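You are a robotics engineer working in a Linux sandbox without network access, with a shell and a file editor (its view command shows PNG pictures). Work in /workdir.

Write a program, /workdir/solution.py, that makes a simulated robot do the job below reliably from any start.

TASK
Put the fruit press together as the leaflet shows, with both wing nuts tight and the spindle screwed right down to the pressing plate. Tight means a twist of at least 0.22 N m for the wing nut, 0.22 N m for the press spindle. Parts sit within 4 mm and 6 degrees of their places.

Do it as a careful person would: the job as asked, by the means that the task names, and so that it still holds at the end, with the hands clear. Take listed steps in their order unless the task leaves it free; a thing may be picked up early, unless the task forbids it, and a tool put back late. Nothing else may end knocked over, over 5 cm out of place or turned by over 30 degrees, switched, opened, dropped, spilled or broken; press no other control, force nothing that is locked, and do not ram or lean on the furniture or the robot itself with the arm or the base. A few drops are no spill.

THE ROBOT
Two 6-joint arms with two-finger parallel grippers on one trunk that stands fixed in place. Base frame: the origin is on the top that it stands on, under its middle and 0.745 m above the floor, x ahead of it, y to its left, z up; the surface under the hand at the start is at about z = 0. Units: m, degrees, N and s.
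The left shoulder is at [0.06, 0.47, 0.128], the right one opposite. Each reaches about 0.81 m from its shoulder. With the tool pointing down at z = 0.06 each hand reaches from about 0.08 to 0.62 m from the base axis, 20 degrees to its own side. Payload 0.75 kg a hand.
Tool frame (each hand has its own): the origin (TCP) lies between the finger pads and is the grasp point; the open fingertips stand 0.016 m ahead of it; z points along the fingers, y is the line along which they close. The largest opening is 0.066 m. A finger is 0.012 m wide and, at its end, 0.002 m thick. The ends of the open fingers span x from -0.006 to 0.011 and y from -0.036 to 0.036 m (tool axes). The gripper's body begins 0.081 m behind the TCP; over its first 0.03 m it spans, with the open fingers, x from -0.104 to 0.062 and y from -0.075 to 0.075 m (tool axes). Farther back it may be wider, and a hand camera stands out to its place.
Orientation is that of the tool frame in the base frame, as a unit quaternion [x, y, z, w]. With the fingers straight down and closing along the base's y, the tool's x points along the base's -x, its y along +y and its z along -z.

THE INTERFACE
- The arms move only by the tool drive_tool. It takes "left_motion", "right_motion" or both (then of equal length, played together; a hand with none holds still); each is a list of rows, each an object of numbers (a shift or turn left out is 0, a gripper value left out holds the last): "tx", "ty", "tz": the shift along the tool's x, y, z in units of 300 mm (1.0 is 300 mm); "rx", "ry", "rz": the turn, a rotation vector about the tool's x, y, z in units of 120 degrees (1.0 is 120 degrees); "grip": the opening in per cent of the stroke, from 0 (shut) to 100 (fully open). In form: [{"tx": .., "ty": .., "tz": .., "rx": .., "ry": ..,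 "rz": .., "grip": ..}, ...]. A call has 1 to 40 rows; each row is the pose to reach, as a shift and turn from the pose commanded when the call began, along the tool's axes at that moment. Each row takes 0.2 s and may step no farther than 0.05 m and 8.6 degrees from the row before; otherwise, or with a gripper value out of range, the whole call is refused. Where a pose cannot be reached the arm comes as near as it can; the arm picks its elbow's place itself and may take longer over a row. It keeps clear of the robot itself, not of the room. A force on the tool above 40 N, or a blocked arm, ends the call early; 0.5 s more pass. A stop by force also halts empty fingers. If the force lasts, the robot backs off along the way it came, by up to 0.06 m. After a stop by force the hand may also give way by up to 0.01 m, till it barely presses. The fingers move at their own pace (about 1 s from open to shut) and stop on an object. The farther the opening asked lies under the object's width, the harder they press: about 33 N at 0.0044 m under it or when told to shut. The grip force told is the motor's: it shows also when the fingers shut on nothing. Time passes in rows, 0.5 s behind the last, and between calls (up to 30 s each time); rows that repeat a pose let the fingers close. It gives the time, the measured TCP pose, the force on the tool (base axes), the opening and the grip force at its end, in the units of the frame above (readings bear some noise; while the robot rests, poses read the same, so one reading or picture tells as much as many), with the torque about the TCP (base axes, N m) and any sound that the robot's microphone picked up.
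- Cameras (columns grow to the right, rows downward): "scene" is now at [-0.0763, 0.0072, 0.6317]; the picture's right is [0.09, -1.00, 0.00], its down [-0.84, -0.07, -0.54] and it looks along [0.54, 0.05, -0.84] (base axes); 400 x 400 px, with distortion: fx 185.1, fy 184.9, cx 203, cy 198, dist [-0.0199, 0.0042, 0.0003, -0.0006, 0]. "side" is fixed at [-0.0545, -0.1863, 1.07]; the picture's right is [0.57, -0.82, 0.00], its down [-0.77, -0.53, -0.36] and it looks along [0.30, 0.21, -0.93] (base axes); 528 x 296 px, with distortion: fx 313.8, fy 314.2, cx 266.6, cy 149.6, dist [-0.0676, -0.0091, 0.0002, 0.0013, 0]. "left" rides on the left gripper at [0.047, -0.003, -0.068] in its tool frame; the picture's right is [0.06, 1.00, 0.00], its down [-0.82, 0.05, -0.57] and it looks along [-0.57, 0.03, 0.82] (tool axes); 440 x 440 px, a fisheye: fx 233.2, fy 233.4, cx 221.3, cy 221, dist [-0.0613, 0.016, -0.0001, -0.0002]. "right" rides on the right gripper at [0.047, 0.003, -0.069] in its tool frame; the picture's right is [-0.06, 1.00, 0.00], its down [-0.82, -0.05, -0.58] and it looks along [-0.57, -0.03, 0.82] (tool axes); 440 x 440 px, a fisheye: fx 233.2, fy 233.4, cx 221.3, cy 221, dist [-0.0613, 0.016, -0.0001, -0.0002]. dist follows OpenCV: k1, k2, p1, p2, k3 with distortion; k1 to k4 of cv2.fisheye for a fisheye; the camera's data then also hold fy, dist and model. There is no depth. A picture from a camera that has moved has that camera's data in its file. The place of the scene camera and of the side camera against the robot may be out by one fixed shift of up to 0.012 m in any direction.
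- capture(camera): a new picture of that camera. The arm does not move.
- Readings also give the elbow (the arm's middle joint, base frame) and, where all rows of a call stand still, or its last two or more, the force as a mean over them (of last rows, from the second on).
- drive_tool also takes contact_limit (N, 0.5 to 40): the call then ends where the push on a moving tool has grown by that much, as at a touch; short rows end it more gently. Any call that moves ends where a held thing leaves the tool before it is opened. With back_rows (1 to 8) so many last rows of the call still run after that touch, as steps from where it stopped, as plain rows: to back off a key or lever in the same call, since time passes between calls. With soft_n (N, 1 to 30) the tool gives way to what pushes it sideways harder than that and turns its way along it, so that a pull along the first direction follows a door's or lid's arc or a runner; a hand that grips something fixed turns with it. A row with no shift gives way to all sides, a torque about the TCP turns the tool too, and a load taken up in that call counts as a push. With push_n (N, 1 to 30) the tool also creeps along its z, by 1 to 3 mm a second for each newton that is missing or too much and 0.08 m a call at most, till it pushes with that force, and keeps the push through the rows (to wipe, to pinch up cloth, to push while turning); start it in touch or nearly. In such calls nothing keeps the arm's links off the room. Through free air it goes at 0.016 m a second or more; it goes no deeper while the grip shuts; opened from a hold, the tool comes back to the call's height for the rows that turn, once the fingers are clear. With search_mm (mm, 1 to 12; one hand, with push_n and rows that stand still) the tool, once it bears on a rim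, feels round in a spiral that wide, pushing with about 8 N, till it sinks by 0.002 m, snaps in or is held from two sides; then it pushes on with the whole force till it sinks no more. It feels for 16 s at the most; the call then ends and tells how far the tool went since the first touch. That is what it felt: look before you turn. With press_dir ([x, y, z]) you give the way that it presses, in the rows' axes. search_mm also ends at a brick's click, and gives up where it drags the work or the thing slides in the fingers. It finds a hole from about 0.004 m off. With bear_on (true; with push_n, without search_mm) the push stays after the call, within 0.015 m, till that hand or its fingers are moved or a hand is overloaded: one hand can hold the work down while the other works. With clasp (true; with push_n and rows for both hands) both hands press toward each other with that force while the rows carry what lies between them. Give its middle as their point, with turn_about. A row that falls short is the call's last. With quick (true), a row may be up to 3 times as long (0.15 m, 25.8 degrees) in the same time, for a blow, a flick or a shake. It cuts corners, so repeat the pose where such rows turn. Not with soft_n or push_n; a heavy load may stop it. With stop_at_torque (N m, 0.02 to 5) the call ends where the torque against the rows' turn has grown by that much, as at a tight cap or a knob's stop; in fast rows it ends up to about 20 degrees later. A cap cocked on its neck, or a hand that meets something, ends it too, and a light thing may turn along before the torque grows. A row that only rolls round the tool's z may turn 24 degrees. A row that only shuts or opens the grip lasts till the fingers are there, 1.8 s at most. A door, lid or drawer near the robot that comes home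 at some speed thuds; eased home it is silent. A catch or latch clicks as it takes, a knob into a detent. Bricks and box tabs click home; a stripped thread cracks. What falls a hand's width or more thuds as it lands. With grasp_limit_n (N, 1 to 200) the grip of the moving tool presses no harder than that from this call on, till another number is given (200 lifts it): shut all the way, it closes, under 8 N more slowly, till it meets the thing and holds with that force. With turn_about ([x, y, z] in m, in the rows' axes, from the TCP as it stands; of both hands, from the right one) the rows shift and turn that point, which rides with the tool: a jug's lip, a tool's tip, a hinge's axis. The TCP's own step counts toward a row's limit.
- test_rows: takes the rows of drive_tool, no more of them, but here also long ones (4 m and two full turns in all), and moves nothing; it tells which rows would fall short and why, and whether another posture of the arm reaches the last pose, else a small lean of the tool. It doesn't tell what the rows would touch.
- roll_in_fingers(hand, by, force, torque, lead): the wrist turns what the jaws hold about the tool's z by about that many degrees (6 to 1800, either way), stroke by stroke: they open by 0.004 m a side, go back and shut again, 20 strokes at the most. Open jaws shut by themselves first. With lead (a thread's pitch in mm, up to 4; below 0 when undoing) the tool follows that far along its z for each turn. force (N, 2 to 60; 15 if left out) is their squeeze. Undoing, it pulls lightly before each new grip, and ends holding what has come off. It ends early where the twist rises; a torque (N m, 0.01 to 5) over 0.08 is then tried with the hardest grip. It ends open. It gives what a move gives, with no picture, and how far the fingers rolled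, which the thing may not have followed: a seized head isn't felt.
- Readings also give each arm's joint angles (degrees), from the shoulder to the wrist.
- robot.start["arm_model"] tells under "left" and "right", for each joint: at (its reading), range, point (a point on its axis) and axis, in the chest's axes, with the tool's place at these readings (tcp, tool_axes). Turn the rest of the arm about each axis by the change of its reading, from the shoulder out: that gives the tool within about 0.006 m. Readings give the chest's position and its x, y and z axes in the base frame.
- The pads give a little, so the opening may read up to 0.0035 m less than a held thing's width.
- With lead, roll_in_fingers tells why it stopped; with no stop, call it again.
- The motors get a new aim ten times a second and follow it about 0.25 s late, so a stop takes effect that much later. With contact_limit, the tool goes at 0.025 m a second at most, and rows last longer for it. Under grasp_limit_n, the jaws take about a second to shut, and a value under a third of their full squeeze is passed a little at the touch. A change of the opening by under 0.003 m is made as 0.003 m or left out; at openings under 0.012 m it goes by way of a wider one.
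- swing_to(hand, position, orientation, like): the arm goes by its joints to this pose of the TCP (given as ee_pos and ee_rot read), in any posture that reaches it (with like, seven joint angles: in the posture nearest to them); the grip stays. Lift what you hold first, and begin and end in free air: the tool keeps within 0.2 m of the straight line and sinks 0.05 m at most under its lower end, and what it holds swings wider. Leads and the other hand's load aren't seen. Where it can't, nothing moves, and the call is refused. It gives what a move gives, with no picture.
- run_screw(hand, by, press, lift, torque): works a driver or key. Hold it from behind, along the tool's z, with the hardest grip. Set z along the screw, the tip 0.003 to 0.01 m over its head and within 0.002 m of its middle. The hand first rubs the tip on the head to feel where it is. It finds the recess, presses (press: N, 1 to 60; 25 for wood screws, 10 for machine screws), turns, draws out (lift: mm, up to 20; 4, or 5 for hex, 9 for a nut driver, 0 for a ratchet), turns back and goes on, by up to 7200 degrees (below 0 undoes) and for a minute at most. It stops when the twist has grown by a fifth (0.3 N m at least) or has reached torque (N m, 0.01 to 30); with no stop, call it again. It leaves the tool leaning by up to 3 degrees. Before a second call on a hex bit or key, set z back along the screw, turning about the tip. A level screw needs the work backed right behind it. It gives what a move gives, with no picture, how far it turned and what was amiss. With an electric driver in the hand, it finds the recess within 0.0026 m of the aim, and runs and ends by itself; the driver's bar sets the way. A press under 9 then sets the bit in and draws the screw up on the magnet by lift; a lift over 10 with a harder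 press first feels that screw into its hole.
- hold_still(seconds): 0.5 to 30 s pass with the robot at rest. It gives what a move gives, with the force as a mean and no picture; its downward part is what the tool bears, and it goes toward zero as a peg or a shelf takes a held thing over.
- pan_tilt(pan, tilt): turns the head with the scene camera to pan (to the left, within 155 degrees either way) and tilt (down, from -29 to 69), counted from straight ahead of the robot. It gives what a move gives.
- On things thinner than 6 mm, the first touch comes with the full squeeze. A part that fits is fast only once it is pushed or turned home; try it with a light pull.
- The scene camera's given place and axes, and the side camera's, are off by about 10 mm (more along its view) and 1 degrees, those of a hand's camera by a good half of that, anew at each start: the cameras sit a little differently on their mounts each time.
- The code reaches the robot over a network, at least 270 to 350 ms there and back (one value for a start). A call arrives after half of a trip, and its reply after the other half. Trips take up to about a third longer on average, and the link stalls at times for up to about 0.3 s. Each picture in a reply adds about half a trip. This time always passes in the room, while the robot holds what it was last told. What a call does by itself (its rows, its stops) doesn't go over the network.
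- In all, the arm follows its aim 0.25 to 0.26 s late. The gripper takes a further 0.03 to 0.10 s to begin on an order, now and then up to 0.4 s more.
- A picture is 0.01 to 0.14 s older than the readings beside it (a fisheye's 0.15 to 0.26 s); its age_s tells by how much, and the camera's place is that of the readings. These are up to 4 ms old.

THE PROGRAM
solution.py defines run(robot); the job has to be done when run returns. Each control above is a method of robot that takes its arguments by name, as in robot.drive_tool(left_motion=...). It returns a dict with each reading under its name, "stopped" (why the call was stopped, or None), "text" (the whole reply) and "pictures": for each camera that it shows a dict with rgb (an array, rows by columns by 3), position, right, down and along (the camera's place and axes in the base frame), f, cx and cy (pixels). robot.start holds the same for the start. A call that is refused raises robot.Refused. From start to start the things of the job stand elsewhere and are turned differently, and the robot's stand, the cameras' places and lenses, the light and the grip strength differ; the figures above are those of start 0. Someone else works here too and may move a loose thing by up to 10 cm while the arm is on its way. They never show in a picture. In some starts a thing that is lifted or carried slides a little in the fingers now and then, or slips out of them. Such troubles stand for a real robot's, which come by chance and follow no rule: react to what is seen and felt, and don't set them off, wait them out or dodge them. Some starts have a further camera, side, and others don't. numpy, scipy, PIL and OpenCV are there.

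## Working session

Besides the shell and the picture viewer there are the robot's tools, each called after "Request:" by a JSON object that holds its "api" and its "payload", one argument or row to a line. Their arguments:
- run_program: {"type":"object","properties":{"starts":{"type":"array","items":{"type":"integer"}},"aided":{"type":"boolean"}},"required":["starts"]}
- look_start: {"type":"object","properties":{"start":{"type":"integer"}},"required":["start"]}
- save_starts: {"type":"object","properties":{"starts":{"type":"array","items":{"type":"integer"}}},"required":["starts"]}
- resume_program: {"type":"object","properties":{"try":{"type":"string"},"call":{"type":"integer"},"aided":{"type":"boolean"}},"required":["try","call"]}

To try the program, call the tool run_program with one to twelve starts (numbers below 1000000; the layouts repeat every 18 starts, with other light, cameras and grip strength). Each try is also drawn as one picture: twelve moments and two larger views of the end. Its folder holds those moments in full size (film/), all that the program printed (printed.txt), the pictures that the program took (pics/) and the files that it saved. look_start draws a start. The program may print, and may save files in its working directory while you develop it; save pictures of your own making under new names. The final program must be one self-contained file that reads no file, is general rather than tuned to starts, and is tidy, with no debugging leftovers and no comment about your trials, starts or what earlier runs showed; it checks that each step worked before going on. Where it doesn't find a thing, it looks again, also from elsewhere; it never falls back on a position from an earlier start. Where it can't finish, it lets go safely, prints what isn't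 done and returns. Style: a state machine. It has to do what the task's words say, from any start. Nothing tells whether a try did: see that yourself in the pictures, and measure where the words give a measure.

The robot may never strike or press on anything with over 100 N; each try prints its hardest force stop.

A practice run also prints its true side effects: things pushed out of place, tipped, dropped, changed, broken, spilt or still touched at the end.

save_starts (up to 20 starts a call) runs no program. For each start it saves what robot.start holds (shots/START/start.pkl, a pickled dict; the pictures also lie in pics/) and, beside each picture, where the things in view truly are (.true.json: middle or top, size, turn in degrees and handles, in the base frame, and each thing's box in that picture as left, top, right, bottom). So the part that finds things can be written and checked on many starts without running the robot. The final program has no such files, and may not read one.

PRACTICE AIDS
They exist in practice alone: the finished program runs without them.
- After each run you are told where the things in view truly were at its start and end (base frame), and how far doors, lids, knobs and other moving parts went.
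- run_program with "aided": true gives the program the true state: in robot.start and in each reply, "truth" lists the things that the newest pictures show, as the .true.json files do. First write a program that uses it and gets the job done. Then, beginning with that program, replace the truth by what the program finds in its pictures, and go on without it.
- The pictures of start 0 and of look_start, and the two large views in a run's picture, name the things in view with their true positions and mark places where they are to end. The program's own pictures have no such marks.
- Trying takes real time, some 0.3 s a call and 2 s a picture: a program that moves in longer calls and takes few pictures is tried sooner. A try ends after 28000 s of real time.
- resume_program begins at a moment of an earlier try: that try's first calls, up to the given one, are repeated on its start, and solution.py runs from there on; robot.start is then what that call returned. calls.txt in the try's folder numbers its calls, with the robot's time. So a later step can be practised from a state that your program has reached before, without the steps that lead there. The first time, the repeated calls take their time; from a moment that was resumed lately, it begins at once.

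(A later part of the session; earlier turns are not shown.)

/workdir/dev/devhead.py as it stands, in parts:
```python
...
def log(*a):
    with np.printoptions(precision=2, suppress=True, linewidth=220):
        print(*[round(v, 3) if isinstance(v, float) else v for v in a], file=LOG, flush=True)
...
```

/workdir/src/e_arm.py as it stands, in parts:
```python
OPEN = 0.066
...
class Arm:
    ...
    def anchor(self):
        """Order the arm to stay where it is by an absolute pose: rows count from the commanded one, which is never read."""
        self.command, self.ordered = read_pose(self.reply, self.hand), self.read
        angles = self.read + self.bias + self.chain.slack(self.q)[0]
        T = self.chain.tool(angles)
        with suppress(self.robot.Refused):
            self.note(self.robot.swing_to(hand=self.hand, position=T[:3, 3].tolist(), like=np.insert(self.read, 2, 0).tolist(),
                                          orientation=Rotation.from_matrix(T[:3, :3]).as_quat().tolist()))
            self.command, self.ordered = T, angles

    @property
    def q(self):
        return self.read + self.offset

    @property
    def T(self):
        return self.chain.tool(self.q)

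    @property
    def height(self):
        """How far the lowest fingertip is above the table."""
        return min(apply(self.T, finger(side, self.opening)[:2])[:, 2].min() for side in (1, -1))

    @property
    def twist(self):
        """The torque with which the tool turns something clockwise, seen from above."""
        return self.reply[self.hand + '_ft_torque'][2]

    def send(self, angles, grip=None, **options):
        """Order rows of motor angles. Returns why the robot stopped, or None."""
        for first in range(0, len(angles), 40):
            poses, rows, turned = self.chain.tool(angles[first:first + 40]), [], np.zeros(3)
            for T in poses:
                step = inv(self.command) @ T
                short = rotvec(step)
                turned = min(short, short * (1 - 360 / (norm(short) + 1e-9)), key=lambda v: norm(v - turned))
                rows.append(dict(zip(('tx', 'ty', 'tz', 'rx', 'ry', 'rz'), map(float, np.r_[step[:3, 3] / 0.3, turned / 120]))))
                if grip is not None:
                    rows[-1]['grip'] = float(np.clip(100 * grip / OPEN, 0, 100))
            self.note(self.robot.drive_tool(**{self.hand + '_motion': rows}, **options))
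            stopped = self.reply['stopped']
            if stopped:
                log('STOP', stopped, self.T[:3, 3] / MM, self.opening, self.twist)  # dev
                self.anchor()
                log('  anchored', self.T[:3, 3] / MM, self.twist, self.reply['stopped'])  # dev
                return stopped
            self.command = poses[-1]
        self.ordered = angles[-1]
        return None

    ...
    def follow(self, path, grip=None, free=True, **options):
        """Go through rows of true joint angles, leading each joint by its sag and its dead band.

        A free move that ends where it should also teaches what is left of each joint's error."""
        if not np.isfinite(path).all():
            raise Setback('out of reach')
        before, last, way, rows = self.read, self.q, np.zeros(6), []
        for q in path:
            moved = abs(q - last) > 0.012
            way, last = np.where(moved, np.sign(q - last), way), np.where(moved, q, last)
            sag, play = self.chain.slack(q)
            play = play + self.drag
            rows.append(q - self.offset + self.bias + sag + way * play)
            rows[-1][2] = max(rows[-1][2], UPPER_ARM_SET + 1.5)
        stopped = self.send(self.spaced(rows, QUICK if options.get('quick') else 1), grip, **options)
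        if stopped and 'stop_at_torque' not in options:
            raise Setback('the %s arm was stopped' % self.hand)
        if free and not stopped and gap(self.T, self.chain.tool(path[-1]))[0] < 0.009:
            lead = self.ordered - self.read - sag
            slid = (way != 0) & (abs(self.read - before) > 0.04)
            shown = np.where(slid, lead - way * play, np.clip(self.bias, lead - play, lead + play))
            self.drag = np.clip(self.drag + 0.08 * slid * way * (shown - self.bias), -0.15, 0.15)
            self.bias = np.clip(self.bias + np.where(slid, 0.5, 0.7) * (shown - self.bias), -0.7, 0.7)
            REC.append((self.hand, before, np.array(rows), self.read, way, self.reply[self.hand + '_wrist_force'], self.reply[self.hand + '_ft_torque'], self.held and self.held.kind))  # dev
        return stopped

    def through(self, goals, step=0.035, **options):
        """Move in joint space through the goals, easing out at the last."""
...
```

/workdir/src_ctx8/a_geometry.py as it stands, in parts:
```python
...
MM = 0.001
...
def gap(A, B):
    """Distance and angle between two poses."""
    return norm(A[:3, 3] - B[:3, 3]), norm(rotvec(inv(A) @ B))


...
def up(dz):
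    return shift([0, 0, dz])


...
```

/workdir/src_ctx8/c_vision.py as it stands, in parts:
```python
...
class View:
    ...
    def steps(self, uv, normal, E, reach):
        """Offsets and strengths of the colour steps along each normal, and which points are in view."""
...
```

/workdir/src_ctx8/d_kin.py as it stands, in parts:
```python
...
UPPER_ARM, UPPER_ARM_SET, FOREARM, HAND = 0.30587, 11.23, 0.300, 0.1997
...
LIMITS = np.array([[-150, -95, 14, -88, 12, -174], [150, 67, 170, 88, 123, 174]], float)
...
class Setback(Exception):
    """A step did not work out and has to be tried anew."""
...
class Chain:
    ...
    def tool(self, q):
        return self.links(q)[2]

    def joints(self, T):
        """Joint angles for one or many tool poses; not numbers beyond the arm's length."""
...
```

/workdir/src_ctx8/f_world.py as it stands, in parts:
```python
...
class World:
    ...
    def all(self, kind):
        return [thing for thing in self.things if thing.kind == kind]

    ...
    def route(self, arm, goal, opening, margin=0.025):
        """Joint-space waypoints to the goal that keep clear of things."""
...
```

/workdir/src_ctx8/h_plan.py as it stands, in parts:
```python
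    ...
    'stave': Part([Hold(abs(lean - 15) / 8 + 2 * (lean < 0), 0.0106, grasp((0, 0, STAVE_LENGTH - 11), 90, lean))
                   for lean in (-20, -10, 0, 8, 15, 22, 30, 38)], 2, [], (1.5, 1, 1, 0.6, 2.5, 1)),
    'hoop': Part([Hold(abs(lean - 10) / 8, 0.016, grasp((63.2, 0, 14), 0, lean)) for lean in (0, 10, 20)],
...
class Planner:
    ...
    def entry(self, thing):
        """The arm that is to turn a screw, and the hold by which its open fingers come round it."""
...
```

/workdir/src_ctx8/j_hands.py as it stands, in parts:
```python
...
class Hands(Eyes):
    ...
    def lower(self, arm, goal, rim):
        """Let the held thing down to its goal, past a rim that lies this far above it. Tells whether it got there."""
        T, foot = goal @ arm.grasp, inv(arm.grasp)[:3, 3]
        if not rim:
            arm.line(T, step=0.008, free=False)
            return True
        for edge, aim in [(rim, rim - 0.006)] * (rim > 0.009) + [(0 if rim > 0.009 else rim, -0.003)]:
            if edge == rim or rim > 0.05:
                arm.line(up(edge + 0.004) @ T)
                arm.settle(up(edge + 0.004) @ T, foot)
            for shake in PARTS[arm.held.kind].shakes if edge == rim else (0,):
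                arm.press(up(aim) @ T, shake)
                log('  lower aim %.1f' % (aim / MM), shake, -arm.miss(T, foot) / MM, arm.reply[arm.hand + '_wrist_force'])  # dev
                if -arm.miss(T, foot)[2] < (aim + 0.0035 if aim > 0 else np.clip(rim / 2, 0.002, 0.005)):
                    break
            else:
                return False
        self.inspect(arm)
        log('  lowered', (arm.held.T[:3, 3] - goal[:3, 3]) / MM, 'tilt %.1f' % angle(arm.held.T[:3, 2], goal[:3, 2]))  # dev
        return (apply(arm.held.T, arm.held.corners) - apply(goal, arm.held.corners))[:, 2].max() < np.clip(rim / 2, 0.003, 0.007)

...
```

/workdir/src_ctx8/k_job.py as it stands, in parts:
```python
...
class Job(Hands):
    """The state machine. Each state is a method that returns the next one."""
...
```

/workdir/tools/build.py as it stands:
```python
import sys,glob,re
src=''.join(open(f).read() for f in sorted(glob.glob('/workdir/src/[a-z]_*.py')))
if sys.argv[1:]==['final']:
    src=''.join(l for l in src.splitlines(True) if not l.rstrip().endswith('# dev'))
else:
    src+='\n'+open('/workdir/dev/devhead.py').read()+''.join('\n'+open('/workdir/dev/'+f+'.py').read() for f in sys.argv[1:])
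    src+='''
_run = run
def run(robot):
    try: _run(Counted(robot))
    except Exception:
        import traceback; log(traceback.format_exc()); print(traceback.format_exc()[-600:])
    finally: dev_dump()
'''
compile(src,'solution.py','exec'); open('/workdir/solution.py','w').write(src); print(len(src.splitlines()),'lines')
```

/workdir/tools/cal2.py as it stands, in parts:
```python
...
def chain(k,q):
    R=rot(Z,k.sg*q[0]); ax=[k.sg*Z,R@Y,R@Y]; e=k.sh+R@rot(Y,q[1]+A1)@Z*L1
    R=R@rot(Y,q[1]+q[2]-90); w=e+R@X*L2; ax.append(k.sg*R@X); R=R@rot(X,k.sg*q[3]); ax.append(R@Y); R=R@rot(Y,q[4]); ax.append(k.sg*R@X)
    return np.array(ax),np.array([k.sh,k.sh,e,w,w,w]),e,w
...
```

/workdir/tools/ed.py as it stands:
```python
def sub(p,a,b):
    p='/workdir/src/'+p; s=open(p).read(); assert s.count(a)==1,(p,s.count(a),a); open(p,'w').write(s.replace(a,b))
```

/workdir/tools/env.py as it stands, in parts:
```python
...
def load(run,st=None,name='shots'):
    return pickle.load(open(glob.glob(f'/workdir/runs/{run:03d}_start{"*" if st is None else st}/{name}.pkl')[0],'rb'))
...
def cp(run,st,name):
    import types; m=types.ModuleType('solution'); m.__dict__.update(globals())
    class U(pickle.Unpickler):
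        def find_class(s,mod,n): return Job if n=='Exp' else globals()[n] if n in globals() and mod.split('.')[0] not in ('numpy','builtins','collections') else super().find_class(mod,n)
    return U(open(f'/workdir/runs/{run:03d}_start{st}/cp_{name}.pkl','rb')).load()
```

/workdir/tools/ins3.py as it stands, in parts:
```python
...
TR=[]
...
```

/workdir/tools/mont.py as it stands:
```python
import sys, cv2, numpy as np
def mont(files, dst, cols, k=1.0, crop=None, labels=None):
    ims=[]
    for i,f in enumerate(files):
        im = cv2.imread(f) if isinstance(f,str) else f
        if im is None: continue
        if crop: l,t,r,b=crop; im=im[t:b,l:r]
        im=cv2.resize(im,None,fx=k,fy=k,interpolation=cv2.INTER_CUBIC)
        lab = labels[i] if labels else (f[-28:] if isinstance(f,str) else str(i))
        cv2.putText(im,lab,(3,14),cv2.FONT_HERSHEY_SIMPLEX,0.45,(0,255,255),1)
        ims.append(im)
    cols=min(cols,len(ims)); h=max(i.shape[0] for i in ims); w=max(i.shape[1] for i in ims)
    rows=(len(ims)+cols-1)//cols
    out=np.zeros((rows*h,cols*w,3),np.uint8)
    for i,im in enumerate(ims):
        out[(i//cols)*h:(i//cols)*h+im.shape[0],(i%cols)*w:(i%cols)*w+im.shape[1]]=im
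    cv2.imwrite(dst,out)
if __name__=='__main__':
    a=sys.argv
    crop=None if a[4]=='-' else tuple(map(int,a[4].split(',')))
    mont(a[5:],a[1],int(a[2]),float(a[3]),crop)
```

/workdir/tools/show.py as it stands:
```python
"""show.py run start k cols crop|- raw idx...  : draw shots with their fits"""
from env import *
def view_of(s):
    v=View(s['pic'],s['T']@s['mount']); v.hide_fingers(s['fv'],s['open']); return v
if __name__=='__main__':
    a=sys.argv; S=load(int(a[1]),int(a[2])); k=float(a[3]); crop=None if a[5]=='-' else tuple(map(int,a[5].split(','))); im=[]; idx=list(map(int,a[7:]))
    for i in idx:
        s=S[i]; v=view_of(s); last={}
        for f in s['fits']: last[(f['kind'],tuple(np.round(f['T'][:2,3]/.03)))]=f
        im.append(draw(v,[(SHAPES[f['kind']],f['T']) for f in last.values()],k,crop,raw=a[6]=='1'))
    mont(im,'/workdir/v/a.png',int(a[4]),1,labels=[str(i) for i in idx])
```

View /workdir/v/a.png

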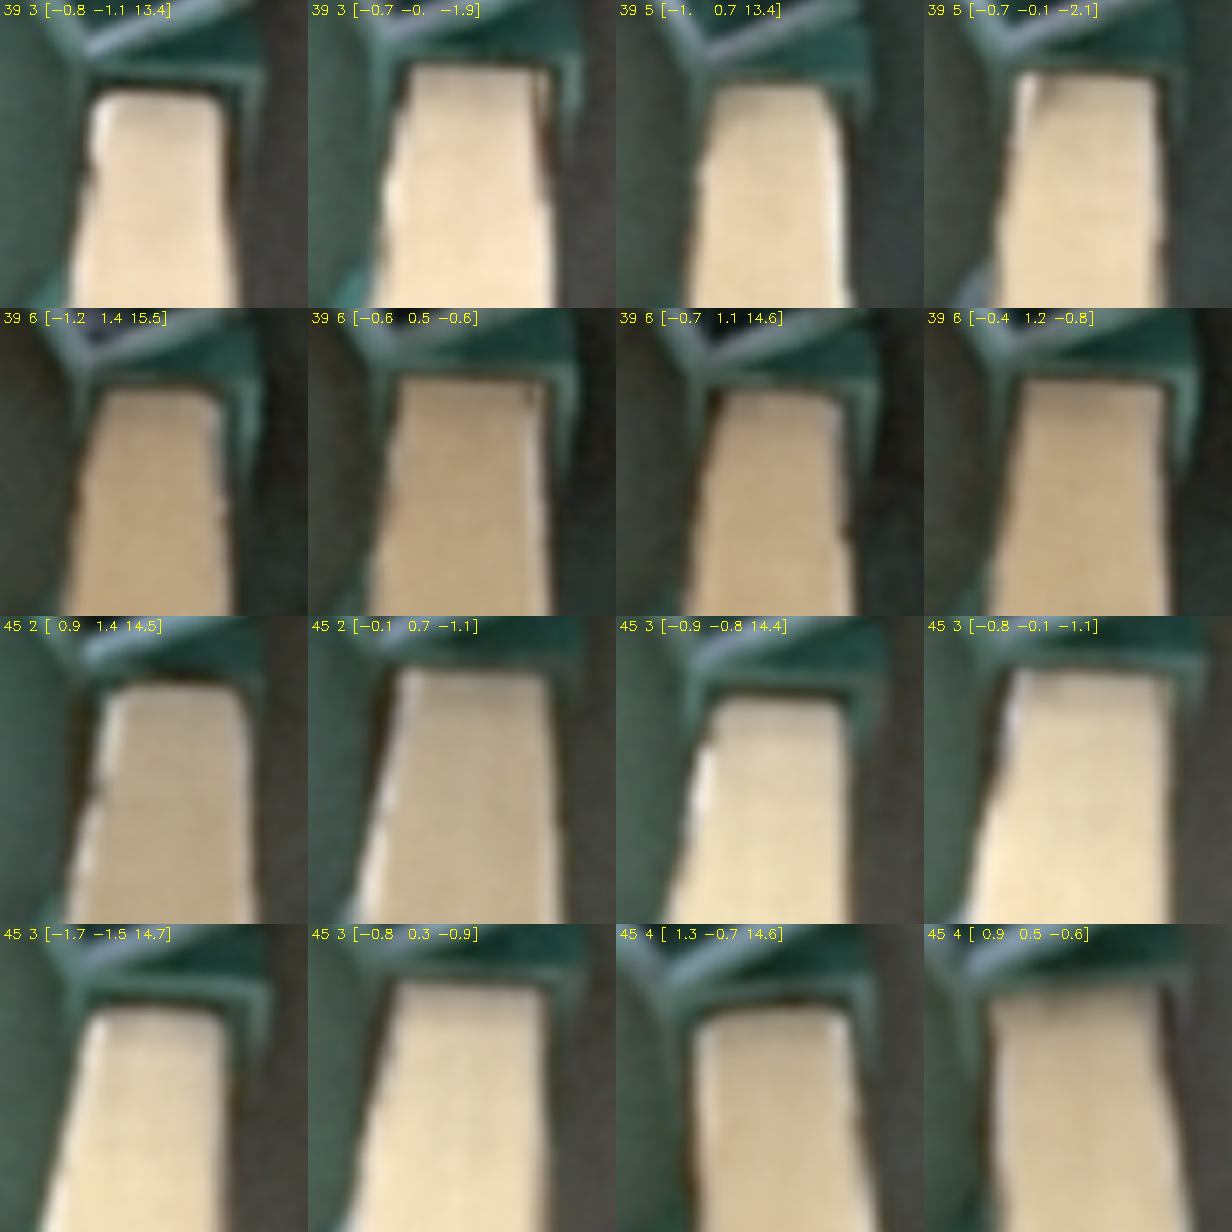

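```bash
cd /workdir/tools; cat > ins5.py <<'E'
from ins3 import *
for i,r in enumerate(TR):
    if r.get('how') in (1,2,3):
        last=[e for e in r['ev'] if e[0]!='down'][-1]
        if last[1][2]>=12.9: print(r['st'],r['step'],'how',r['how'],' '.join('%s %s'%(e[0][:5],np.round(e[1],1)) for e in r['ev'] if e[0]!='contact'))
for how in (None,1,2,3,4):
    d=[];b=[]
    for r,n in zip(TR,TR[1:]):
        if r['st']==n['st'] and r['step']==n['step'] and r.get('how')==how:
            d.append(gap(r['grasp'],n['grasp'])[1]); b.append(gap(r['goal'],n['goal'])[0]/MM)
    print(how,len(d),'turn in fingers',np.percentile(d,[50,90,100]),'goal moved',np.percentile(b,[50,90,100]))
E
python ins5.py; cd ..; grep -B9 "SETBACK" runs/018_start4[27]/log.txt runs/018_start39/log.txt -h | cut -c1-120 | grep -v "settle\|way"
```

```text
37 stave 1 how 2 hover [ 0.3  2.3 20.7] first [-0.2  1.7 14.2] ring2 [ 0.8 -0.6 14.8] ring2 [ 0.5 -1.1 14.6]
39 stave 5 how 2 hover [ 0.1  0.4 21.2] first [-0.9  0.6 13.3] ring2 [-1.6  0.5 13.2] ring2 [-2.4  1.  13.6]
39 stave 9 how 2 hover [-0.7 -1.2 18.9] first [-1.6 -0.9 15.1] ring2 [-1.2 -0.8 15.2] ring2 [-1.4 -0.3 14.3]
45 stave 7 how 1 hover [ 0.1 -2.7 25.3] first [-2.5 -8.4 24.9] ring1 [-1.6 -6.3 24. ] ring1 [-2.7 -5.9 22.8]
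45 stave 7 how 1 hover [-0.3 -0.1 20. ] first [-0.7 -6.6 18.5] ring1 [-0.7 -7.  18.2] ring1 [-0.4 -6.2 17.7]
45 stave 10 how 1 hover [ 0.7  4.4 21.2] first [-1.8  4.7 17.3] ring1 [-1.7  4.7 17.3] ring1 [-0.7  4.1 17.3]
45 stave 12 how 1 hover [ 1.1  3.4 19.7] first [ 0.3 -0.7 16.2] ring1 [ 0.5  0.8 15.8] ring1 [ 0.6  1.  15.7]
47 stave 1 how 3 hover [ 2.1  3.9 20.5] first [-0.1  0.9 17.4] searc [ 1.1  6.9 15.7]
47 stave 2 how 2 hover [ 0.7  1.4 19.4] first [ 0.2  0.4 13.2] ring2 [-0.1  0.6 13.4] ring2 [-0.3  0.8 13. ]
47 stave 3 how 2 hover [ 0.4 -0.7 20.3] first [-0.5 -0.1 14.2] ring2 [-1.  -0.4 14.4] ring2 [-0.9 -0.1 14.3]
47 stave 7 how 1 hover [-0.2  4.7 20.1] first [-0.6  2.4 17.1] ring1 [-0.9  1.5 17. ] ring1 [ 0.1  1.3 16.4]
47 stave 8 how 1 hover [ 0.8 -2.4 19.8] first [ 0.2 -3.9 15.8] ring1 [-1.9 -4.4 15.8] ring1 [-1.5 -3.1 15.6]
47 stave 8 how 3 hover [-2.   3.3 20.5] first [-3.5  1.6 16.1] searc [-2.6  9.5 15.2]
47 stave 9 how 1 hover [-1.6  1.3 20.3] first [-4.1  0.4 17.1] ring1 [-3.7  0.5 16.9] ring1 [-4.2  0.4 16.8]
42 stave 2 how 2 hover [ 2.6  1.9 19.2] first [ 2.4 -2.1 16.5] ring2 [ 0.5 -4.2 15.7] ring2 [-1.5 -0.9 14.2]
42 stave 10 how 2 hover [ 0.1  0.4 19.3] first [-0.6  1.5 14.7] ring2 [-1.4  1.6 14.8] ring2 [-1.3  2.2 15.2]
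None 100 turn in fingers [ 0.44  1.07 34.63] goal moved [  0.32   0.63 257.61]
1 37 turn in fingers [0.48 1.43 6.05] goal moved [0.26 0.42 0.83]
2 38 turn in fingers [0.51 1.89 2.57] goal moved [0.26 0.48 0.87]
3 38 turn in fingers [ 1.32  2.83 13.25] goal moved [0.28 0.6  2.28]
4 37 turn in fingers [ 0.61  6.35 16.6 ] goal moved [  0.29   1.22 257.55]
  EV hover [-0.12  2.61 21.18] [-1.19 -2.32 -1.3 ] 76
  EV first [-1.64 -0.04 16.4 ] [-1.93 -6.    0.9 ] None
  EV contact [-1.64 -0.04 16.4 ] [-1.93 -6.    0.9 ] 77
  SEARCH None ["left joints allow a turn about the tool's z of: [200.0, -140.0]", 'the left tool went since the first to
  EV search [-2.08 -4.44 -2.44] [4.35 6.61 2.8 ] None
  fit 78 stave 0.54 n29 [-0.79  0.29 -0.56] [-0.26  2.81  0.21]
  fit 78 stave 0.59 n30 [-0.39  0.17 -1.46] [-0.27  2.67  0.36]
  fit 79 base 0.15 n511 [-1.23  0.35 -0.06] [ 0.01  0.01 -0.05]
SETBACK stave 3 place the base is not where it was
--
  EV contact [-2.23 -0.16 15.13] [0.92 1.   5.1 ] 84
  EV peck0 [-3.19  0.43 15.88] [-1.4  -3.73  9.6 ] None
  EV peck1 [-2.72 -1.2  15.26] [-3.22 -2.02 10.1 ] None
  EV peck2 [-0.87  0.17 14.89] [-1.12 -2.63  8.4 ] None
  EV peck3 [-2.3   1.71 15.01] [0.34 0.2  7.7 ] None
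  EV peck4 [-2.44  3.39 14.9 ] [-2.46 -2.73  8.6 ] None
  EV peck5 [-1.67 -2.51 14.  ] [0.09 0.05 6.5 ] None
  fit 85 stave 0.68 n29 [-0.73 -0.02 -0.87] [-0.13  9.12 -0.04]
  fit 85 stave 0.67 n31 [-0.65  0.01 -1.13] [-0.11  9.42 -0.1 ]
SETBACK stave 3 place the stave has turned in the fingers
--
  EV contact [-3.75 -2.7  20.04] [-2.73 -1.55 11.9 ] 193
  EV peck0 [-3.71 -0.59 19.27] [-1.19 -1.28 10.  ] None
  EV peck1 [-1.27 -7.75 17.56] [-3.29 -2.73 10.1 ] None
  EV peck2 [-0.36 -3.19 17.62] [-3.4  -3.12  9.8 ] None
  EV peck3 [-4.33 -2.33 18.42] [-2.57 -3.48 10.7 ] None
  EV peck4 [-3.75  1.46 18.21] [-4.46 -2.75 11.4 ] None
  EV peck5 [-1.18 -7.02 16.17] [2.48 0.31 5.4 ] None
  fit 194 stave 0.43 n33 [-0.97 -0.42 -0.45] [ 0.15  0.52 -0.3 ]
  fit 194 stave 0.51 n34 [-0.72 -0.31 -2.51] [ 0.28 10.1  -0.44]
SETBACK stave 8 place the stave has turned in the fingers
```

```bash
cd /workdir/tools; python - <<'E'
from ins3 import *
for lo,hi in((-9,-1),(-1,0),(0,1),(1,2),(2,9)):
    R=[r for r in TR if r.get('how') in(1,2) and lo<=r['e']['hover'][1][1]<hi]; A=[r for r in TR if lo<=r['e']['hover'][1][1]<hi]
    last=[[e for e in r['ev'] if e[0]!='down'][-1] for r in R]
    print(lo,hi,'first',np.mean(['how' not in r for r in A]).round(2),len(R),'ring2',sum(e[0][-1]=='2' for e in last),'ring4',sum(e[0][-1]=='4' and e[1][2]<12.9 for e in last))
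E
cd ..; grep -B22 -m1 -A3 "SETBACK" runs/017_start40/log.txt | cut -c1-170; grep -c STROKE runs/017_start40/log.txt; grep "PLACED spindle" runs/017_start40/log.txt
```

```text
-9 -1 first 0.21 11 ring2 3 ring4 5
-1 0 first 0.21 21 ring2 17 ring4 2
0 1 first 0.62 21 ring2 17 ring4 2
1 2 first 0.51 26 ring2 20 ring4 3
2 9 first 0.32 21 ring2 12 ring4 5
  fit 150 spindle 0.44 n116 [-0.06  0.24 -0.01] [1.89 0.03 0.19]
  fit 150 spindle 0.44 n116 [-0.06  0.24 -0.01] [1.89 0.03 0.19]
PUT spindle cost 2.181 goal [316.58 -52.38 149.3 ] [  81.93   31.14   85.78  -85.85  102.26 -153.04]
  fit 151 spindle 0.45 n118 [-0.02 -0.27 -0.03] [0.39 0.02 0.41]
  fit 151 spindle 0.45 n118 [-0.02 -0.27 -0.03] [0.39 0.02 0.41]
  way 1 0
  fit 151 beam 0.58 n13 [-0.08 -0.31  0.03] [ 0.    0.   -0.02]
   settle [ 1.54 -0.38  0.27]
   settle [-0.29  0.78  1.18]
   settle [0.64 0.22 0.76]
  lower aim 6.7 0 [-0.9   0.19 10.93] [-1.6, 1.5, 4.7]
  lower aim 6.7 0.001 [-1.05 -0.14  7.31] [-0.5, -4.9, -1.0]
  lower aim -3.0 0 [ 0.17 -0.13  1.11] [-1.3, -1.4, 4.5]
  fit 152 spindle 0.26 n106 [ 0.01 -0.36 -0.  ] [-1.31 -0.01 -0.04]
  fit 152 spindle 0.26 n106 [ 0.01 -0.36 -0.  ] [-1.31 -0.01 -0.04]
  lowered [ 0.17 -0.13  1.11] tilt 0.3
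  fit 153 spindle 0.67 n96 [-0.67  0.54  0.16] [ 0.14  0.54 -5.69]
PLACED spindle [-1.07  0.67  0.16] tilt 0.6 clock 1442.8
CHECKPOINT spindle_wind call 724 clock 1442.8
  fit 154 spindle 0.67 n19 [ 0.51 -0.7  -0.29] [ 0.05  0.03 -1.18]
  fit 154 spindle 0.54 n19 [-0.43 -0.73 -0.45] [ 0.05 -0.01 -9.22]
  fit 154 spindle 0.25 n21 [ 0.2  -0.5  -0.33] [ 0.04  0.02 -1.96]
SETBACK spindle wind out of reach
SETBACK spindle wind row 1 steps farther than a row can; nothing moved
SETBACK spindle wind row 1 steps farther than a row can; nothing moved
SETBACK spindle wind row 1 steps farther than a row can; nothing moved
28
PLACED spindle [-1.07  0.67  0.16] tilt 0.6 clock 1442.8
```

```bash
cd /workdir; tail -14 runs/017_start40/calls.txt | cut -c1-220; cd tools; python - <<'E'
from env import *
R=load(17,40,'rec')
for r in R[-3:]: print(r[0],'before',r[1],'rows',len(r[2]),r[2][0],r[2][-1],'read',r[3])
S=load(17,40); print(S[-1]['q'],S[-1]['hand'],len(S))
j=cp(17,40,'spindle_wind'); t=j.steps[-1].thing; h=j.planner.entry(t); print(h.arm.hand,h.cost,h.arm.q,[h.arm.chain.joints(t.T@h.T@up(-b)) for b in(0,.06)])
for a in j.arms: print(a.hand,a.q,a.ordered,gap(a.command,a.chain.tool(a.ordered)))
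E
```

```text
714 1427.5 s drive_tool
715 1428.7 s drive_tool
716 1430.2 s drive_tool
717 1434.5 s drive_tool
718 1436.0 s drive_tool
719 1436.4 s capture
720 1437.8 s drive_tool
721 1439.1 s drive_tool
722 1441.1 s drive_tool
723 1442.8 s drive_tool
724 1443.1 s capture
725 1445.6 s drive_tool
726 1450.2 s drive_tool
727 1450.6 s capture
right before [  82.     29.91   84.2   -85.27  101.92 -162.49] rows 2 [  81.5    28.     84.4   -86.39  101.72 -162.02] [  81.48   27.99   84.44  -86.43  101.69 -162.  ] read [  81.83   29.92   84.71  -85.69  101.84 -162.07]
right before [  81.83   29.92   84.71  -85.69  101.84 -162.07] rows 2 [  81.82   27.94   83.48  -85.93  101.64 -162.68] [  82.15   27.92   83.44  -85.91  101.62 -162.73] read [  81.91   29.77   84.63  -85.48  101.62 -162.41]
right before [  81.75   30.87   85.71  -85.22  101.32 -159.72] rows 6 [  82.23   30.38   84.51  -85.53  101.8  -160.09] [  87.22   32.52   81.07  -83.55  106.36 -161.05] read [  86.99   32.88   82.32  -83.35  106.15 -160.57]
[ 71.57   5.99  97.1  -93.56  76.19 -88.21] right 155
right 2.5 [  87.1    32.91   82.33  -84.26  107.12 -154.4 ] [array([ 55.89,  21.95,  64.16,   6.89,  86.64, 136.47]), array([ 54.99,  22.64,  51.59,   7.06,  98.53, 137.03])]
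left [ -7.83 -27.05 107.95   0.06  99.34  -7.73] [ -8.66 -28.13 108.09   0.55  99.17  -3.93] (np.float64(0.0), np.float64(6.815054144564462e-16))
right [  87.1    32.91   82.33  -84.26  107.12 -154.4 ] [  87.22   32.52   81.07  -83.55  106.36 -161.05] (np.float64(0.0), np.float64(5.538513463582107e-16))
```

```bash
cd /workdir/tools; python - <<'E'
from env import *
j=cp(17,40,'spindle_wind'); t=j.steps[-1].thing; h=j.planner.entry(t); arm=h.arm
for a in j.arms: a.drag=np.zeros(6)
T=t.T@h.T@up(-.06); g=arm.chain.joints(T); vias=j.world.route(arm,g,OPEN); print(np.array(vias))
class R:
    Refused=KeyError
    def drive_tool(s,**k):
        rows=k['right_motion']; print(len(rows)); 
        for r in rows[::3]: print(np.array([r[n] for n in('tx','ty','tz')])*300,np.array([r[n] for n in('rx','ry','rz')])*120)
        return arm.reply
arm.robot=R(); arm.through(vias,grip=OPEN)
E
cd ..; ls runs/017_start40 | head -20 | tr '\n' ' '; grep -n "short\|fell" runs/017_start40/log.txt | tail -3; python tools/show.py 17 40 1 2 - 1 153 154
```

```text
[[  85.56   16.5    82.87  -78.76  104.54 -174.  ]
 [  51.95    6.48   47.18   10.91  106.66  135.55]
 [  54.99   22.64   51.59    7.06   98.53  137.03]]
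40
[-7.13 13.23  7.75] [ 1.25 -0.46  0.07]
[-54.75  97.71  30.79] [11.31  1.6  -3.  ]
[-60.77  92.76  41.15] [17.28 -3.37 17.91]
[-65.4   88.4   49.29] [22.17 -9.72 38.11]
[-69.38  84.94  55.43] [ 25.79 -17.66  58.04]
[-72.66  82.62  59.76] [ 27.91 -27.16  77.55]
[-75.23  81.65  62.49] [ 28.29 -38.22  96.46]
[-77.14  82.2   63.83] [ 26.55 -50.89 114.53]
[-78.46  84.45  63.98] [ 22.24 -65.2  131.38]
[-79.31  88.52  63.11] [ 14.73 -81.24 146.48]
[-79.88  94.53  61.39] [  3.12 -99.03 159.02]
[-80.33 102.54  58.97] [ -13.67 -118.34  167.69]
[-80.87 112.58  55.98] [ -36.91 -138.54  170.53]
[-81.75 124.68  52.5 ] [ -67.83 -158.1   164.66]
18
[-0.08  0.87 -4.6 ] [-1.69  0.9   6.95]
[ -0.29   3.36 -19.81] [-6.21  4.61 27.7 ]
[ -0.31   5.49 -37.21] [-9.73  9.84 48.36]
[  0.08   7.   -56.73] [-11.95  16.58  68.75]
[ -3.69  31.94 -20.4 ] [-7.22 21.19 80.84]
[-6.64 68.92 77.57] [ 1.54 19.8  81.48]
calls.txt cp_beam.pkl cp_hoop.pkl cp_left_wing_nut.pkl cp_left_wing_nut_wind.pkl cp_pressing_plate.pkl cp_right_wing_nut.pkl cp_right_wing_nut_wind.pkl cp_spindle.pkl cp_spindle_wind.pkl cp_stave_1.pkl cp_stave_10.pkl cp_stave_11.pkl cp_stave_12.pkl cp_stave_2.pkl cp_stave_3.pkl cp_stave_4.pkl cp_stave_5.pkl cp_stave_6.pkl cp_stave_7.pkl 
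```

```bash
cd /workdir; python - <<'E'
import pickle
s=pickle.load(open('shots/0/start.pkl','rb'))
m=s['arm_model']['right']
print({k:v for k,v in m.items()} if not isinstance(m,dict) else [(k,[(j.get('range')) for j in v] if isinstance(v,list) and isinstance(v[0],dict) else '') for k,v in m.items()])
E
grep -h "^calibration" runs/01[678]*/log.txt | sed 's/\].*//; s/.*\[//' | awk '{printf "%.1f %.1f %.1f | %.1f %.1f %.1f ;; ", $7,$8,$9,$19,$20,$21} END {print ""}'
cat > dev/x6.py <<'E'
def run(robot):
    job = Job(robot); arm = job.arms[1]
    arm.through([np.array([30, -10, 85, -80, 100, -150.])])
    print(arm.read)
    rows = np.array([[30, -10, 85, -80 + k, 100, j6] for k, j6 in enumerate([-156, -162, -168, -174, -179, -181, -181.5, -179, -174] + list(range(-168, 0, 6)))], float)
    t = arm.reply['clock']; arm.send(rows); print(arm.reply['clock'] - t, arm.read, arm.reply['stopped']); print([l for l in arm.reply['text'].splitlines() if not l.startswith(('left_', 'right_', 'chest', 'head'))])
E
python tools/build.py x6
```

```text
[('at', ''), ('range', ''), ('point', ''), ('axis', ''), ('slides', ''), ('tcp', ''), ('tool_axes', '')]
-2.1 2.6 3.3 | -1.6 1.2 -1.2 ;; -2.3 0.8 -2.1 | 2.9 0.1 1.5 ;; -2.0 -2.0 0.9 | -1.0 0.4 2.3 ;; -0.8 -0.7 2.3 | 1.8 -0.2 -2.7 ;; -4.3 -0.4 2.1 | 2.4 -0.3 0.9 ;; -0.2 3.0 -6.4 | 3.2 2.1 -0.2 ;; 0.5 -1.0 0.9 | -6.3 -0.5 1.3 ;; 0.2 1.0 -0.2 | -0.2 -1.4 -1.2 ;; -0.4 0.8 -0.8 | -1.5 0.5 -2.0 ;; -1.3 -0.3 -0.5 | 1.5 1.4 -1.6 ;; 0.3 1.6 0.8 | -0.4 1.5 -2.6 ;; -0.8 1.4 -0.2 | -2.8 0.4 0.0 ;; 2.2 -1.0 1.3 | -1.6 -1.1 1.1 ;; 0.2 0.9 -0.1 | -0.2 -1.4 -1.2 ;; -0.3 0.8 -0.9 | -1.6 0.5 -1.8 ;; -1.3 -0.2 -0.4 | 1.7 1.6 -1.9 ;; -0.4 0.0 -3.8 | -1.2 0.9 6.5 ;; -0.5 -1.2 -1.2 | -5.2 0.9 -0.1 ;; 4.0 -2.9 1.3 | -3.4 -0.3 -4.4 ;; -0.9 1.4 -0.1 | -2.8 0.5 0.1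 ;; -1.8 -0.7 -1.6 | -0.1 1.1 -1.6 ;; -3.4 -0.7 1.2 | 2.5 -0.2 0.4 ;; -2.0 2.5 3.0 | -1.6 1.2 -1.1 ;; -2.3 0.7 -1.9 | 2.9 0.0 1.5 ;; 0.2 1.0 -0.1 | -0.1 -1.4 -1.1 ;; -1.4 -0.2 -0.3 | 1.6 1.5 -1.7 ;; 3.9 -2.9 1.3 | -3.5 -0.4 -4.3 ;; -3.5 -0.7 1.4 | 2.5 -0.2 0.4 ;; -2.2 0.7 -2.0 | 2.9 0.0 1.6 ;; 
1835 lines
```

Request:
{"api": "run_program", "payload": {
  "starts": [40]
}}

```text
start 40: the program ran to its end; ended at 10 s after 4 calls; force stops 0; side effects: none; picture: runs/019_start40/film.png
truly, at the start (base frame, m): press stave middle [0.233, 0.352, 0.06], turned -88.0 degrees; press stave middle [0.235, 0.312, 0.06], turned -88.0 degrees; press stave middle [0.236, 0.272, 0.06], turned -88.0 degrees; press stave middle [0.238, 0.232, 0.06], turned -88.0 degrees; press stave middle [0.239, 0.192, 0.06], turned -88.0 degrees; press stave middle [0.241, 0.152, 0.06], turned -88.0 degrees; press stave middle [0.204, -0.267, 0.06], turned -66.0 degrees; press stave middle [0.221, -0.303, 0.06], turned -66.0 degrees; press stave middle [0.237, -0.34, 0.06], turned -66.0 degrees; press stave middle [0.254, -0.376, 0.06], turned -66.0 degrees; press stave middle [0.27, -0.412, 0.06], turned -66.0 degrees; press stave middle [0.287, -0.449, 0.06], turned -66.0 degrees; press hoop middle [0.462, 0.18, 0.007], turned 99.0 degrees; pressing plate middle [0.506, 0.358, 0.056], turned -14.0 degrees; press beam middle [0.367, -0.43, 0.006], turned -86.0 degrees; wing nut middle [0.466, -0.161, 0.009], turned 107.0 degrees
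truly, at the end (base frame, m): press stave middle [0.233, 0.352, 0.06], turned -88.0 degrees; press stave middle [0.235, 0.312, 0.06], turned -88.0 degrees; press stave middle [0.236, 0.272, 0.06], turned -88.0 degrees; press stave middle [0.238, 0.232, 0.06], turned -88.0 degrees; press stave middle [0.239, 0.192, 0.06], turned -88.0 degrees; press stave middle [0.241, 0.152, 0.06], turned -88.0 degrees; press stave middle [0.204, -0.267, 0.06], turned -66.0 degrees; press stave middle [0.221, -0.303, 0.06], turned -66.0 degrees; press stave middle [0.237, -0.34, 0.06], turned -66.0 degrees; press stave middle [0.254, -0.376, 0.06], turned -66.0 degrees; press stave middle [0.27, -0.412, 0.06], turned -66.0 degrees; press stave middle [0.287, -0.449, 0.06], turned -66.0 degrees; press hoop middle [0.462, 0.18, 0.007], turned 99.0 degrees; pressing plate middle [0.506, 0.358, 0.056], turned -14.0 degrees; press beam middle [0.367, -0.43, 0.006], turned -86.0 degrees; wing nut middle [0.466, -0.161, 0.009], turned 107.0 degrees
[  29.774868     -9.73885625   84.5851137   -80.09327653   99.95454578
 -150.27196532]
1.9000000000000004 [  29.7958406    -9.74223399   85.52092501  -76.21210013   99.85202875
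 -174.99922932] None
['clock: 10.3', 'right hand out of reach, approached as far as the arm can: row 5 (row 5: joint 6 at its end (1 is at the shoulder); short by 0.001 m and 3.0 degrees)', "right joints allow a turn about the tool's z of: [350.0, 0.0]"]
```

```bash
cd /workdir; python - <<'E'
import pickle
s=pickle.load(open('shots/0/start.pkl','rb'))
for h in('left','right'): print(s['arm_model'][h]['range'])
E
grep -n "easy\|LIMITS" src/*.py | cut -c1-190; grep -B3 -A12 "turned in the fingers" runs/017_start41/log.txt | grep -v "settle\|way" | cut -c1-150 | head -48
```

```text
[[-175.0, 175.0], [-104.0, 70.0], [0.0, 0.0], [2.0, 178.0], [-175.0, 175.0], [-105.0, 126.0], [-175.0, 175.0]]
[[-175.0, 175.0], [-104.0, 70.0], [0.0, 0.0], [2.0, 178.0], [-175.0, 175.0], [-105.0, 126.0], [-175.0, 175.0]]
src/d_kin.py:6:LIMITS = np.array([[-150, -95, 14, -88, 12, -174], [150, 67, 170, 88, 123, 174]], float)
src/d_kin.py:19:def easy(q):
src/d_kin.py:21:    return np.all((q > LIMITS[0]) & (q < LIMITS[1]), -1)
src/f_world.py:148:            points = np.array([start] + [np.clip(via, *LIMITS) for via in vias] + [goal])
src/h_plan.py:79:        good = easy(angles).all(1) & (np.ptp(angles, axis=1).max(1) < 90)
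src/h_plan.py:83:            travel = np.minimum(q.min(1) - LIMITS[0], LIMITS[1] - q.max(1))
src/h_plan.py:175:        good = easy(angles) & (angles[..., 2] > 27)
src/i_eyes.py:42:        angles = angles[easy(angles) & (angles[:, 2] > 25) & np.all(abs(angles[:, 3:]) < [80, 117, 160], 1)]
src/j_hands.py:204:        if not easy(arm.chain.joints(arm.T @ up(-0.06))):
  lower aim -3.0 0.002 [-0.78  0.86  3.64] [2.6, 0.1, 3.8]
  fit 157 nut 0.49 n123 [ 0.02  0.31 -0.39] [ 0.64 -0.85  1.99]
  fit 157 nut 0.58 n121 [-1.27 -0.19  2.3 ] [  0.22 -13.1   -0.02]
SETBACK right wing nut place the nut has turned in the fingers
PUT nut cost 22.691 spot [ 380. -261.   11.] [ 37.94  22.39 102.98 -13.54  67.83 -53.7 ]
  fit 158 nut 0.58 n121 [ 0.48  0.31 -0.9 ] [0.46 3.95 0.79]
  fit 158 nut 0.58 n121 [ 1.09  0.36 -1.83] [0.15 5.14 0.65]
SETBACK right wing nut place the nut has turned in the fingers
PUT nut cost 3.84 goal [ 314.13 -158.07  169.6 ] [ 22.61  31.99 103.45  86.49 112.89  37.72]
  fit 159 nut 0.57 n122 [-0.42 -0.03  0.52] [ 0.68 -2.8   0.88]
  fit 159 nut 0.56 n123 [-0.79 -0.15  1.06] [ 0.49 -4.23  0.37]
SETBACK right wing nut place the nut has turned in the fingers
PUT nut cost 27.008 spot [ 380. -261.   11.] [ 37.18  22.59 102.52 -12.03  68.18 -56.75]
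  fit 160 nut 0.60 n122 [ 0.61 -0.02 -0.96] [-0.78  3.31 -0.75]
  fit 160 nut 0.59 n120 [ 1.07  0.01 -1.65] [-1.23  4.14 -0.95]
SETBACK right wing nut place the nut has turned in the fingers
PUT nut cost 3.683 goal [ 314.13 -158.07  169.6 ] [ 22.61  31.78 103.4   86.18 112.56  37.71]
  fit 161 nut 0.54 n121 [ 0.27 -0.01 -0.27] [ 0.25 -0.62  0.71]
  fit 161 nut 0.57 n119 [-1.01 -0.14  1.31] [ 0.58 -5.02  0.07]
  fit 161 base 0.37 n183 [ 0.63 -0.39 -0.1 ] [0.02 0.02 0.39]
  lower aim -3.0 0 [0.43 0.14 4.63] [-7.9, -3.4, 11.4]
  lower aim -3.0 0.002 [ 1.63 -1.09  0.63] [3.9, -3.3, 0.8]
  fit 162 nut 0.58 n122 [-0.19  0.01  0.48] [-0.27 -4.02  1.16]
  fit 162 nut 0.58 n120 [-0.43 -0.08  0.85] [-0.85 -4.92  0.8 ]
```

```bash
cd /workdir; python - <<'E'
import sys; sys.path.insert(0,'tools')
from ed import sub
sub('d_kin.py','''LIMITS = np.array([[-150, -95, 14, -88, 12, -174], [150, 67, 170, 88, 123, 174]], float)
''','''TRAVEL = np.array([[-175, -104, 2, -175, -105, -175], [175, 70, 178, 175, 126, 175]], float)  # of the motors
EASY = np.array([[-150, -95, 14, -88, 12, -180], [150, 67, 170, 88, 126, 180]], float)  # the true joint angles that are used
''')
sub('d_kin.py','''def easy(q):
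    """Whether each row of joint angles is a posture that the arm takes with ease."""
    return np.all((q > LIMITS[0]) & (q < LIMITS[1]), -1)


''','')
sub('e_arm.py','''    @property
    def height(self):''','''    @property
    def limits(self):
        return np.clip(TRAVEL + self.offset + [[1.5], [-1.5]], *EASY)

    def easy(self, q):
        """Whether each row of joint angles is a posture that the arm takes with ease."""
        return np.all((q > self.limits[0]) & (q < self.limits[1]), -1)

    @property
    def height(self):''')
sub('f_world.py','np.clip(via, *LIMITS)','np.clip(via, *arm.limits)')
sub('h_plan.py','good = easy(angles).all(1)','good = arm.easy(angles).all(1)')
sub('h_plan.py','q.min(1) - LIMITS[0], LIMITS[1] - q.max(1)','q.min(1) - arm.limits[0], arm.limits[1] - q.max(1)')
sub('h_plan.py','good = easy(angles) &','good = arm.easy(angles) &')
sub('i_eyes.py','angles[easy(angles) &','angles[arm.easy(angles) &')
sub('j_hands.py','if not easy(arm','if not arm.easy(arm')
sub('e_arm.py','''            rows.append(q - self.offset + self.bias + sag + way * play)
            rows[-1][2] = max(rows[-1][2], UPPER_ARM_SET + 1.5)
''','''            rows.append(np.clip(q - self.offset + self.bias + sag + way * play, *(TRAVEL + [[0.3], [-0.3]])))
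            rows[-1][2] = max(rows[-1][2], UPPER_ARM_SET + 1.5)
''')
sub('e_arm.py','''            stopped = self.reply['stopped']
            if stopped:
''','''            stopped = self.reply['stopped']
            if not stopped and 'out of reach' in self.reply['text']:
                log('SHORT', [line for line in self.reply['text'].splitlines() if 'out of reach' in line])  # dev
                self.anchor()
                if abs(self.read - angles[-1]).max() > 4:
                    raise Setback('the %s arm fell short' % self.hand)
                return None
            if stopped:
''')
sub('j_hands.py',"(aim + 0.0035 if aim > 0","(aim + 0.0025 if aim > 0")
sub('h_plan.py',"2, [], (1.5, 1, 1, 0.6, 2.5, 1)),","2, [], (1.5, 1, 1, 0.6, 2.5, 1), shakes=(0, 0.002, 0.004)),")
E
cat > tools/att.py <<'E'
"""att.py run : per start, for each non-stave step: picks, lower attempts"""
import glob,sys,re
for f in sorted(glob.glob('/workdir/runs/%03d_start*/log.txt'%int(sys.argv[1]))):
    out={}; name=None
    for l in open(f):
        if l.startswith('CHECKPOINT'): name=re.sub(r'_\d+','',l.split()[1]).replace('_wing_nut','').replace('pressing_','').replace('_wind','W'); out.setdefault(name,'')
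        if not name: continue
        if l.startswith('PICK'): out[name]+='P' if name!='stave' else ' '
        if l.startswith('  way'): out[name]+='w'
        if l.startswith('  lower aim') and l.split()[3]!='0': out[name]+='~'
        if l.startswith('SETBACK'): out[name]+='!'
        if l.startswith('LOST'): out[name]+='L'
        if l.startswith('SHORT'): out[name]+='S'
        if l.startswith('STROKE'): out[name]+='s'
    sh=lambda v:re.sub('s+',lambda m:str(len(m.group())),v)
    print(f.split('start')[1][:-8],' '.join('%s:%s'%(k[:5] if k[-1]!='W' else '',sh(v)) for k,v in out.items() if k!='stave' or len(sys.argv)>2))
E
python tools/att.py 17; awk '/CHECKPOINT right_wing_nut /{p=1} p&&/PICK|PUT|gripped|table|lower|fit/{print} /SETBACK/{if(p)exit}' runs/017_start41/log.txt | cut -c1-150; python tools/show.py 17 41 2 4 130,70,310,230 0 154 155 156 157 158 159 160 162
```

```text
36 hoop:Pw plate:Pw beam:Pw left:Pw~ :14 right:Pw :14 spind:Pw :14
37 
38 hoop:P!Pw plate:Pw beam:Pw left:Pw~ :14 right:Pw :14 spind:Pw :14
39 
40 hoop:Pw plate:Pw beam:Pw~ left:Pw~ :14 right:Pw :14 spind:Pw~ :!!!!!!!!
41 hoop:Pwwwww plate:Pw beam:Pw left:Pw~ :14 right:Pw~w~!!!!w~ :14 spind:Pw :14
42 hoop:Pw~ plate:Pw beam:Pw~ left:Pw~ :14 right:Pw :14 spind:Pw~~w :14
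43 hoop:Pw plate:Pw beam:Pw left:Pw~w~w~ :14 right:Pw :14 spind:Pw~ :14
44 hoop:Pw plate:Pw beam:Pw left:Pw~ :14 right:Pw :14 spind:Pw :14
45 
46 hoop:Pw plate:Pw beam:Pw left:Pw~ :14 right:Pw :14 spind:Pw~ :14
47 
PICK nut [ 441.27 -348.23    8.93] cost 11.528 detours False right hold 3.6 lean -90 [ 17.11  19.5  105.31   0.02  56.58 -56.89]
  fit 153 nut 0.60 n99 [ 0.79 -1.57 -0.11] [-0.45 -1.5   1.78]
  table at -1.4 [ 1.18 -1.24  4.86] [2.2, 0.2, 3.5]
  gripped 40.3 27.1 [-1.56  3.03  4.77]
  fit 154 nut 0.63 n123 [-1.92 -0.66 -0.81] [2.56 0.02 5.88]
  fit 154 nut 0.62 n122 [-2.02 -0.63 -0.7 ] [2.95 0.08 6.11]
PUT nut cost 0.07 goal [ 313.47 -158.38  169.6 ] [ 22.02  26.33 101.58  77.51 105.71  44.5 ]
  fit 155 nut 0.63 n123 [0.19 0.17 0.01] [ 0.61 -0.88  0.74]
  fit 155 nut 0.63 n121 [0.2  0.16 0.04] [ 0.58 -1.1   0.71]
  fit 155 base 0.38 n146 [0.93 0.52 0.02] [ 0.   -0.    0.08]
  lower aim -3.0 0 [-0.03  0.38  4.33] [0.6, -1.6, 10.0]
  lower aim -3.0 0.002 [0.31 1.71 4.39] [1.8, 0.9, 2.7]
  fit 156 nut 0.59 n122 [ 0.24  0.1  -0.03] [ 1.04 -3.42  1.04]
  fit 156 nut 0.59 n121 [ 0.45  0.09 -0.1 ] [ 0.83 -4.43  0.89]
  fit 156 base 0.34 n159 [0.63 0.23 0.05] [ 0.01 -0.02 -0.04]
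  lower aim -3.0 0 [-0.81  1.55  3.82] [-0.5, -2.5, 10.4]
  lower aim -3.0 0.002 [-0.78  0.86  3.64] [2.6, 0.1, 3.8]
  fit 157 nut 0.49 n123 [ 0.02  0.31 -0.39] [ 0.64 -0.85  1.99]
  fit 157 nut 0.58 n121 [-1.27 -0.19  2.3 ] [  0.22 -13.1   -0.02]
```

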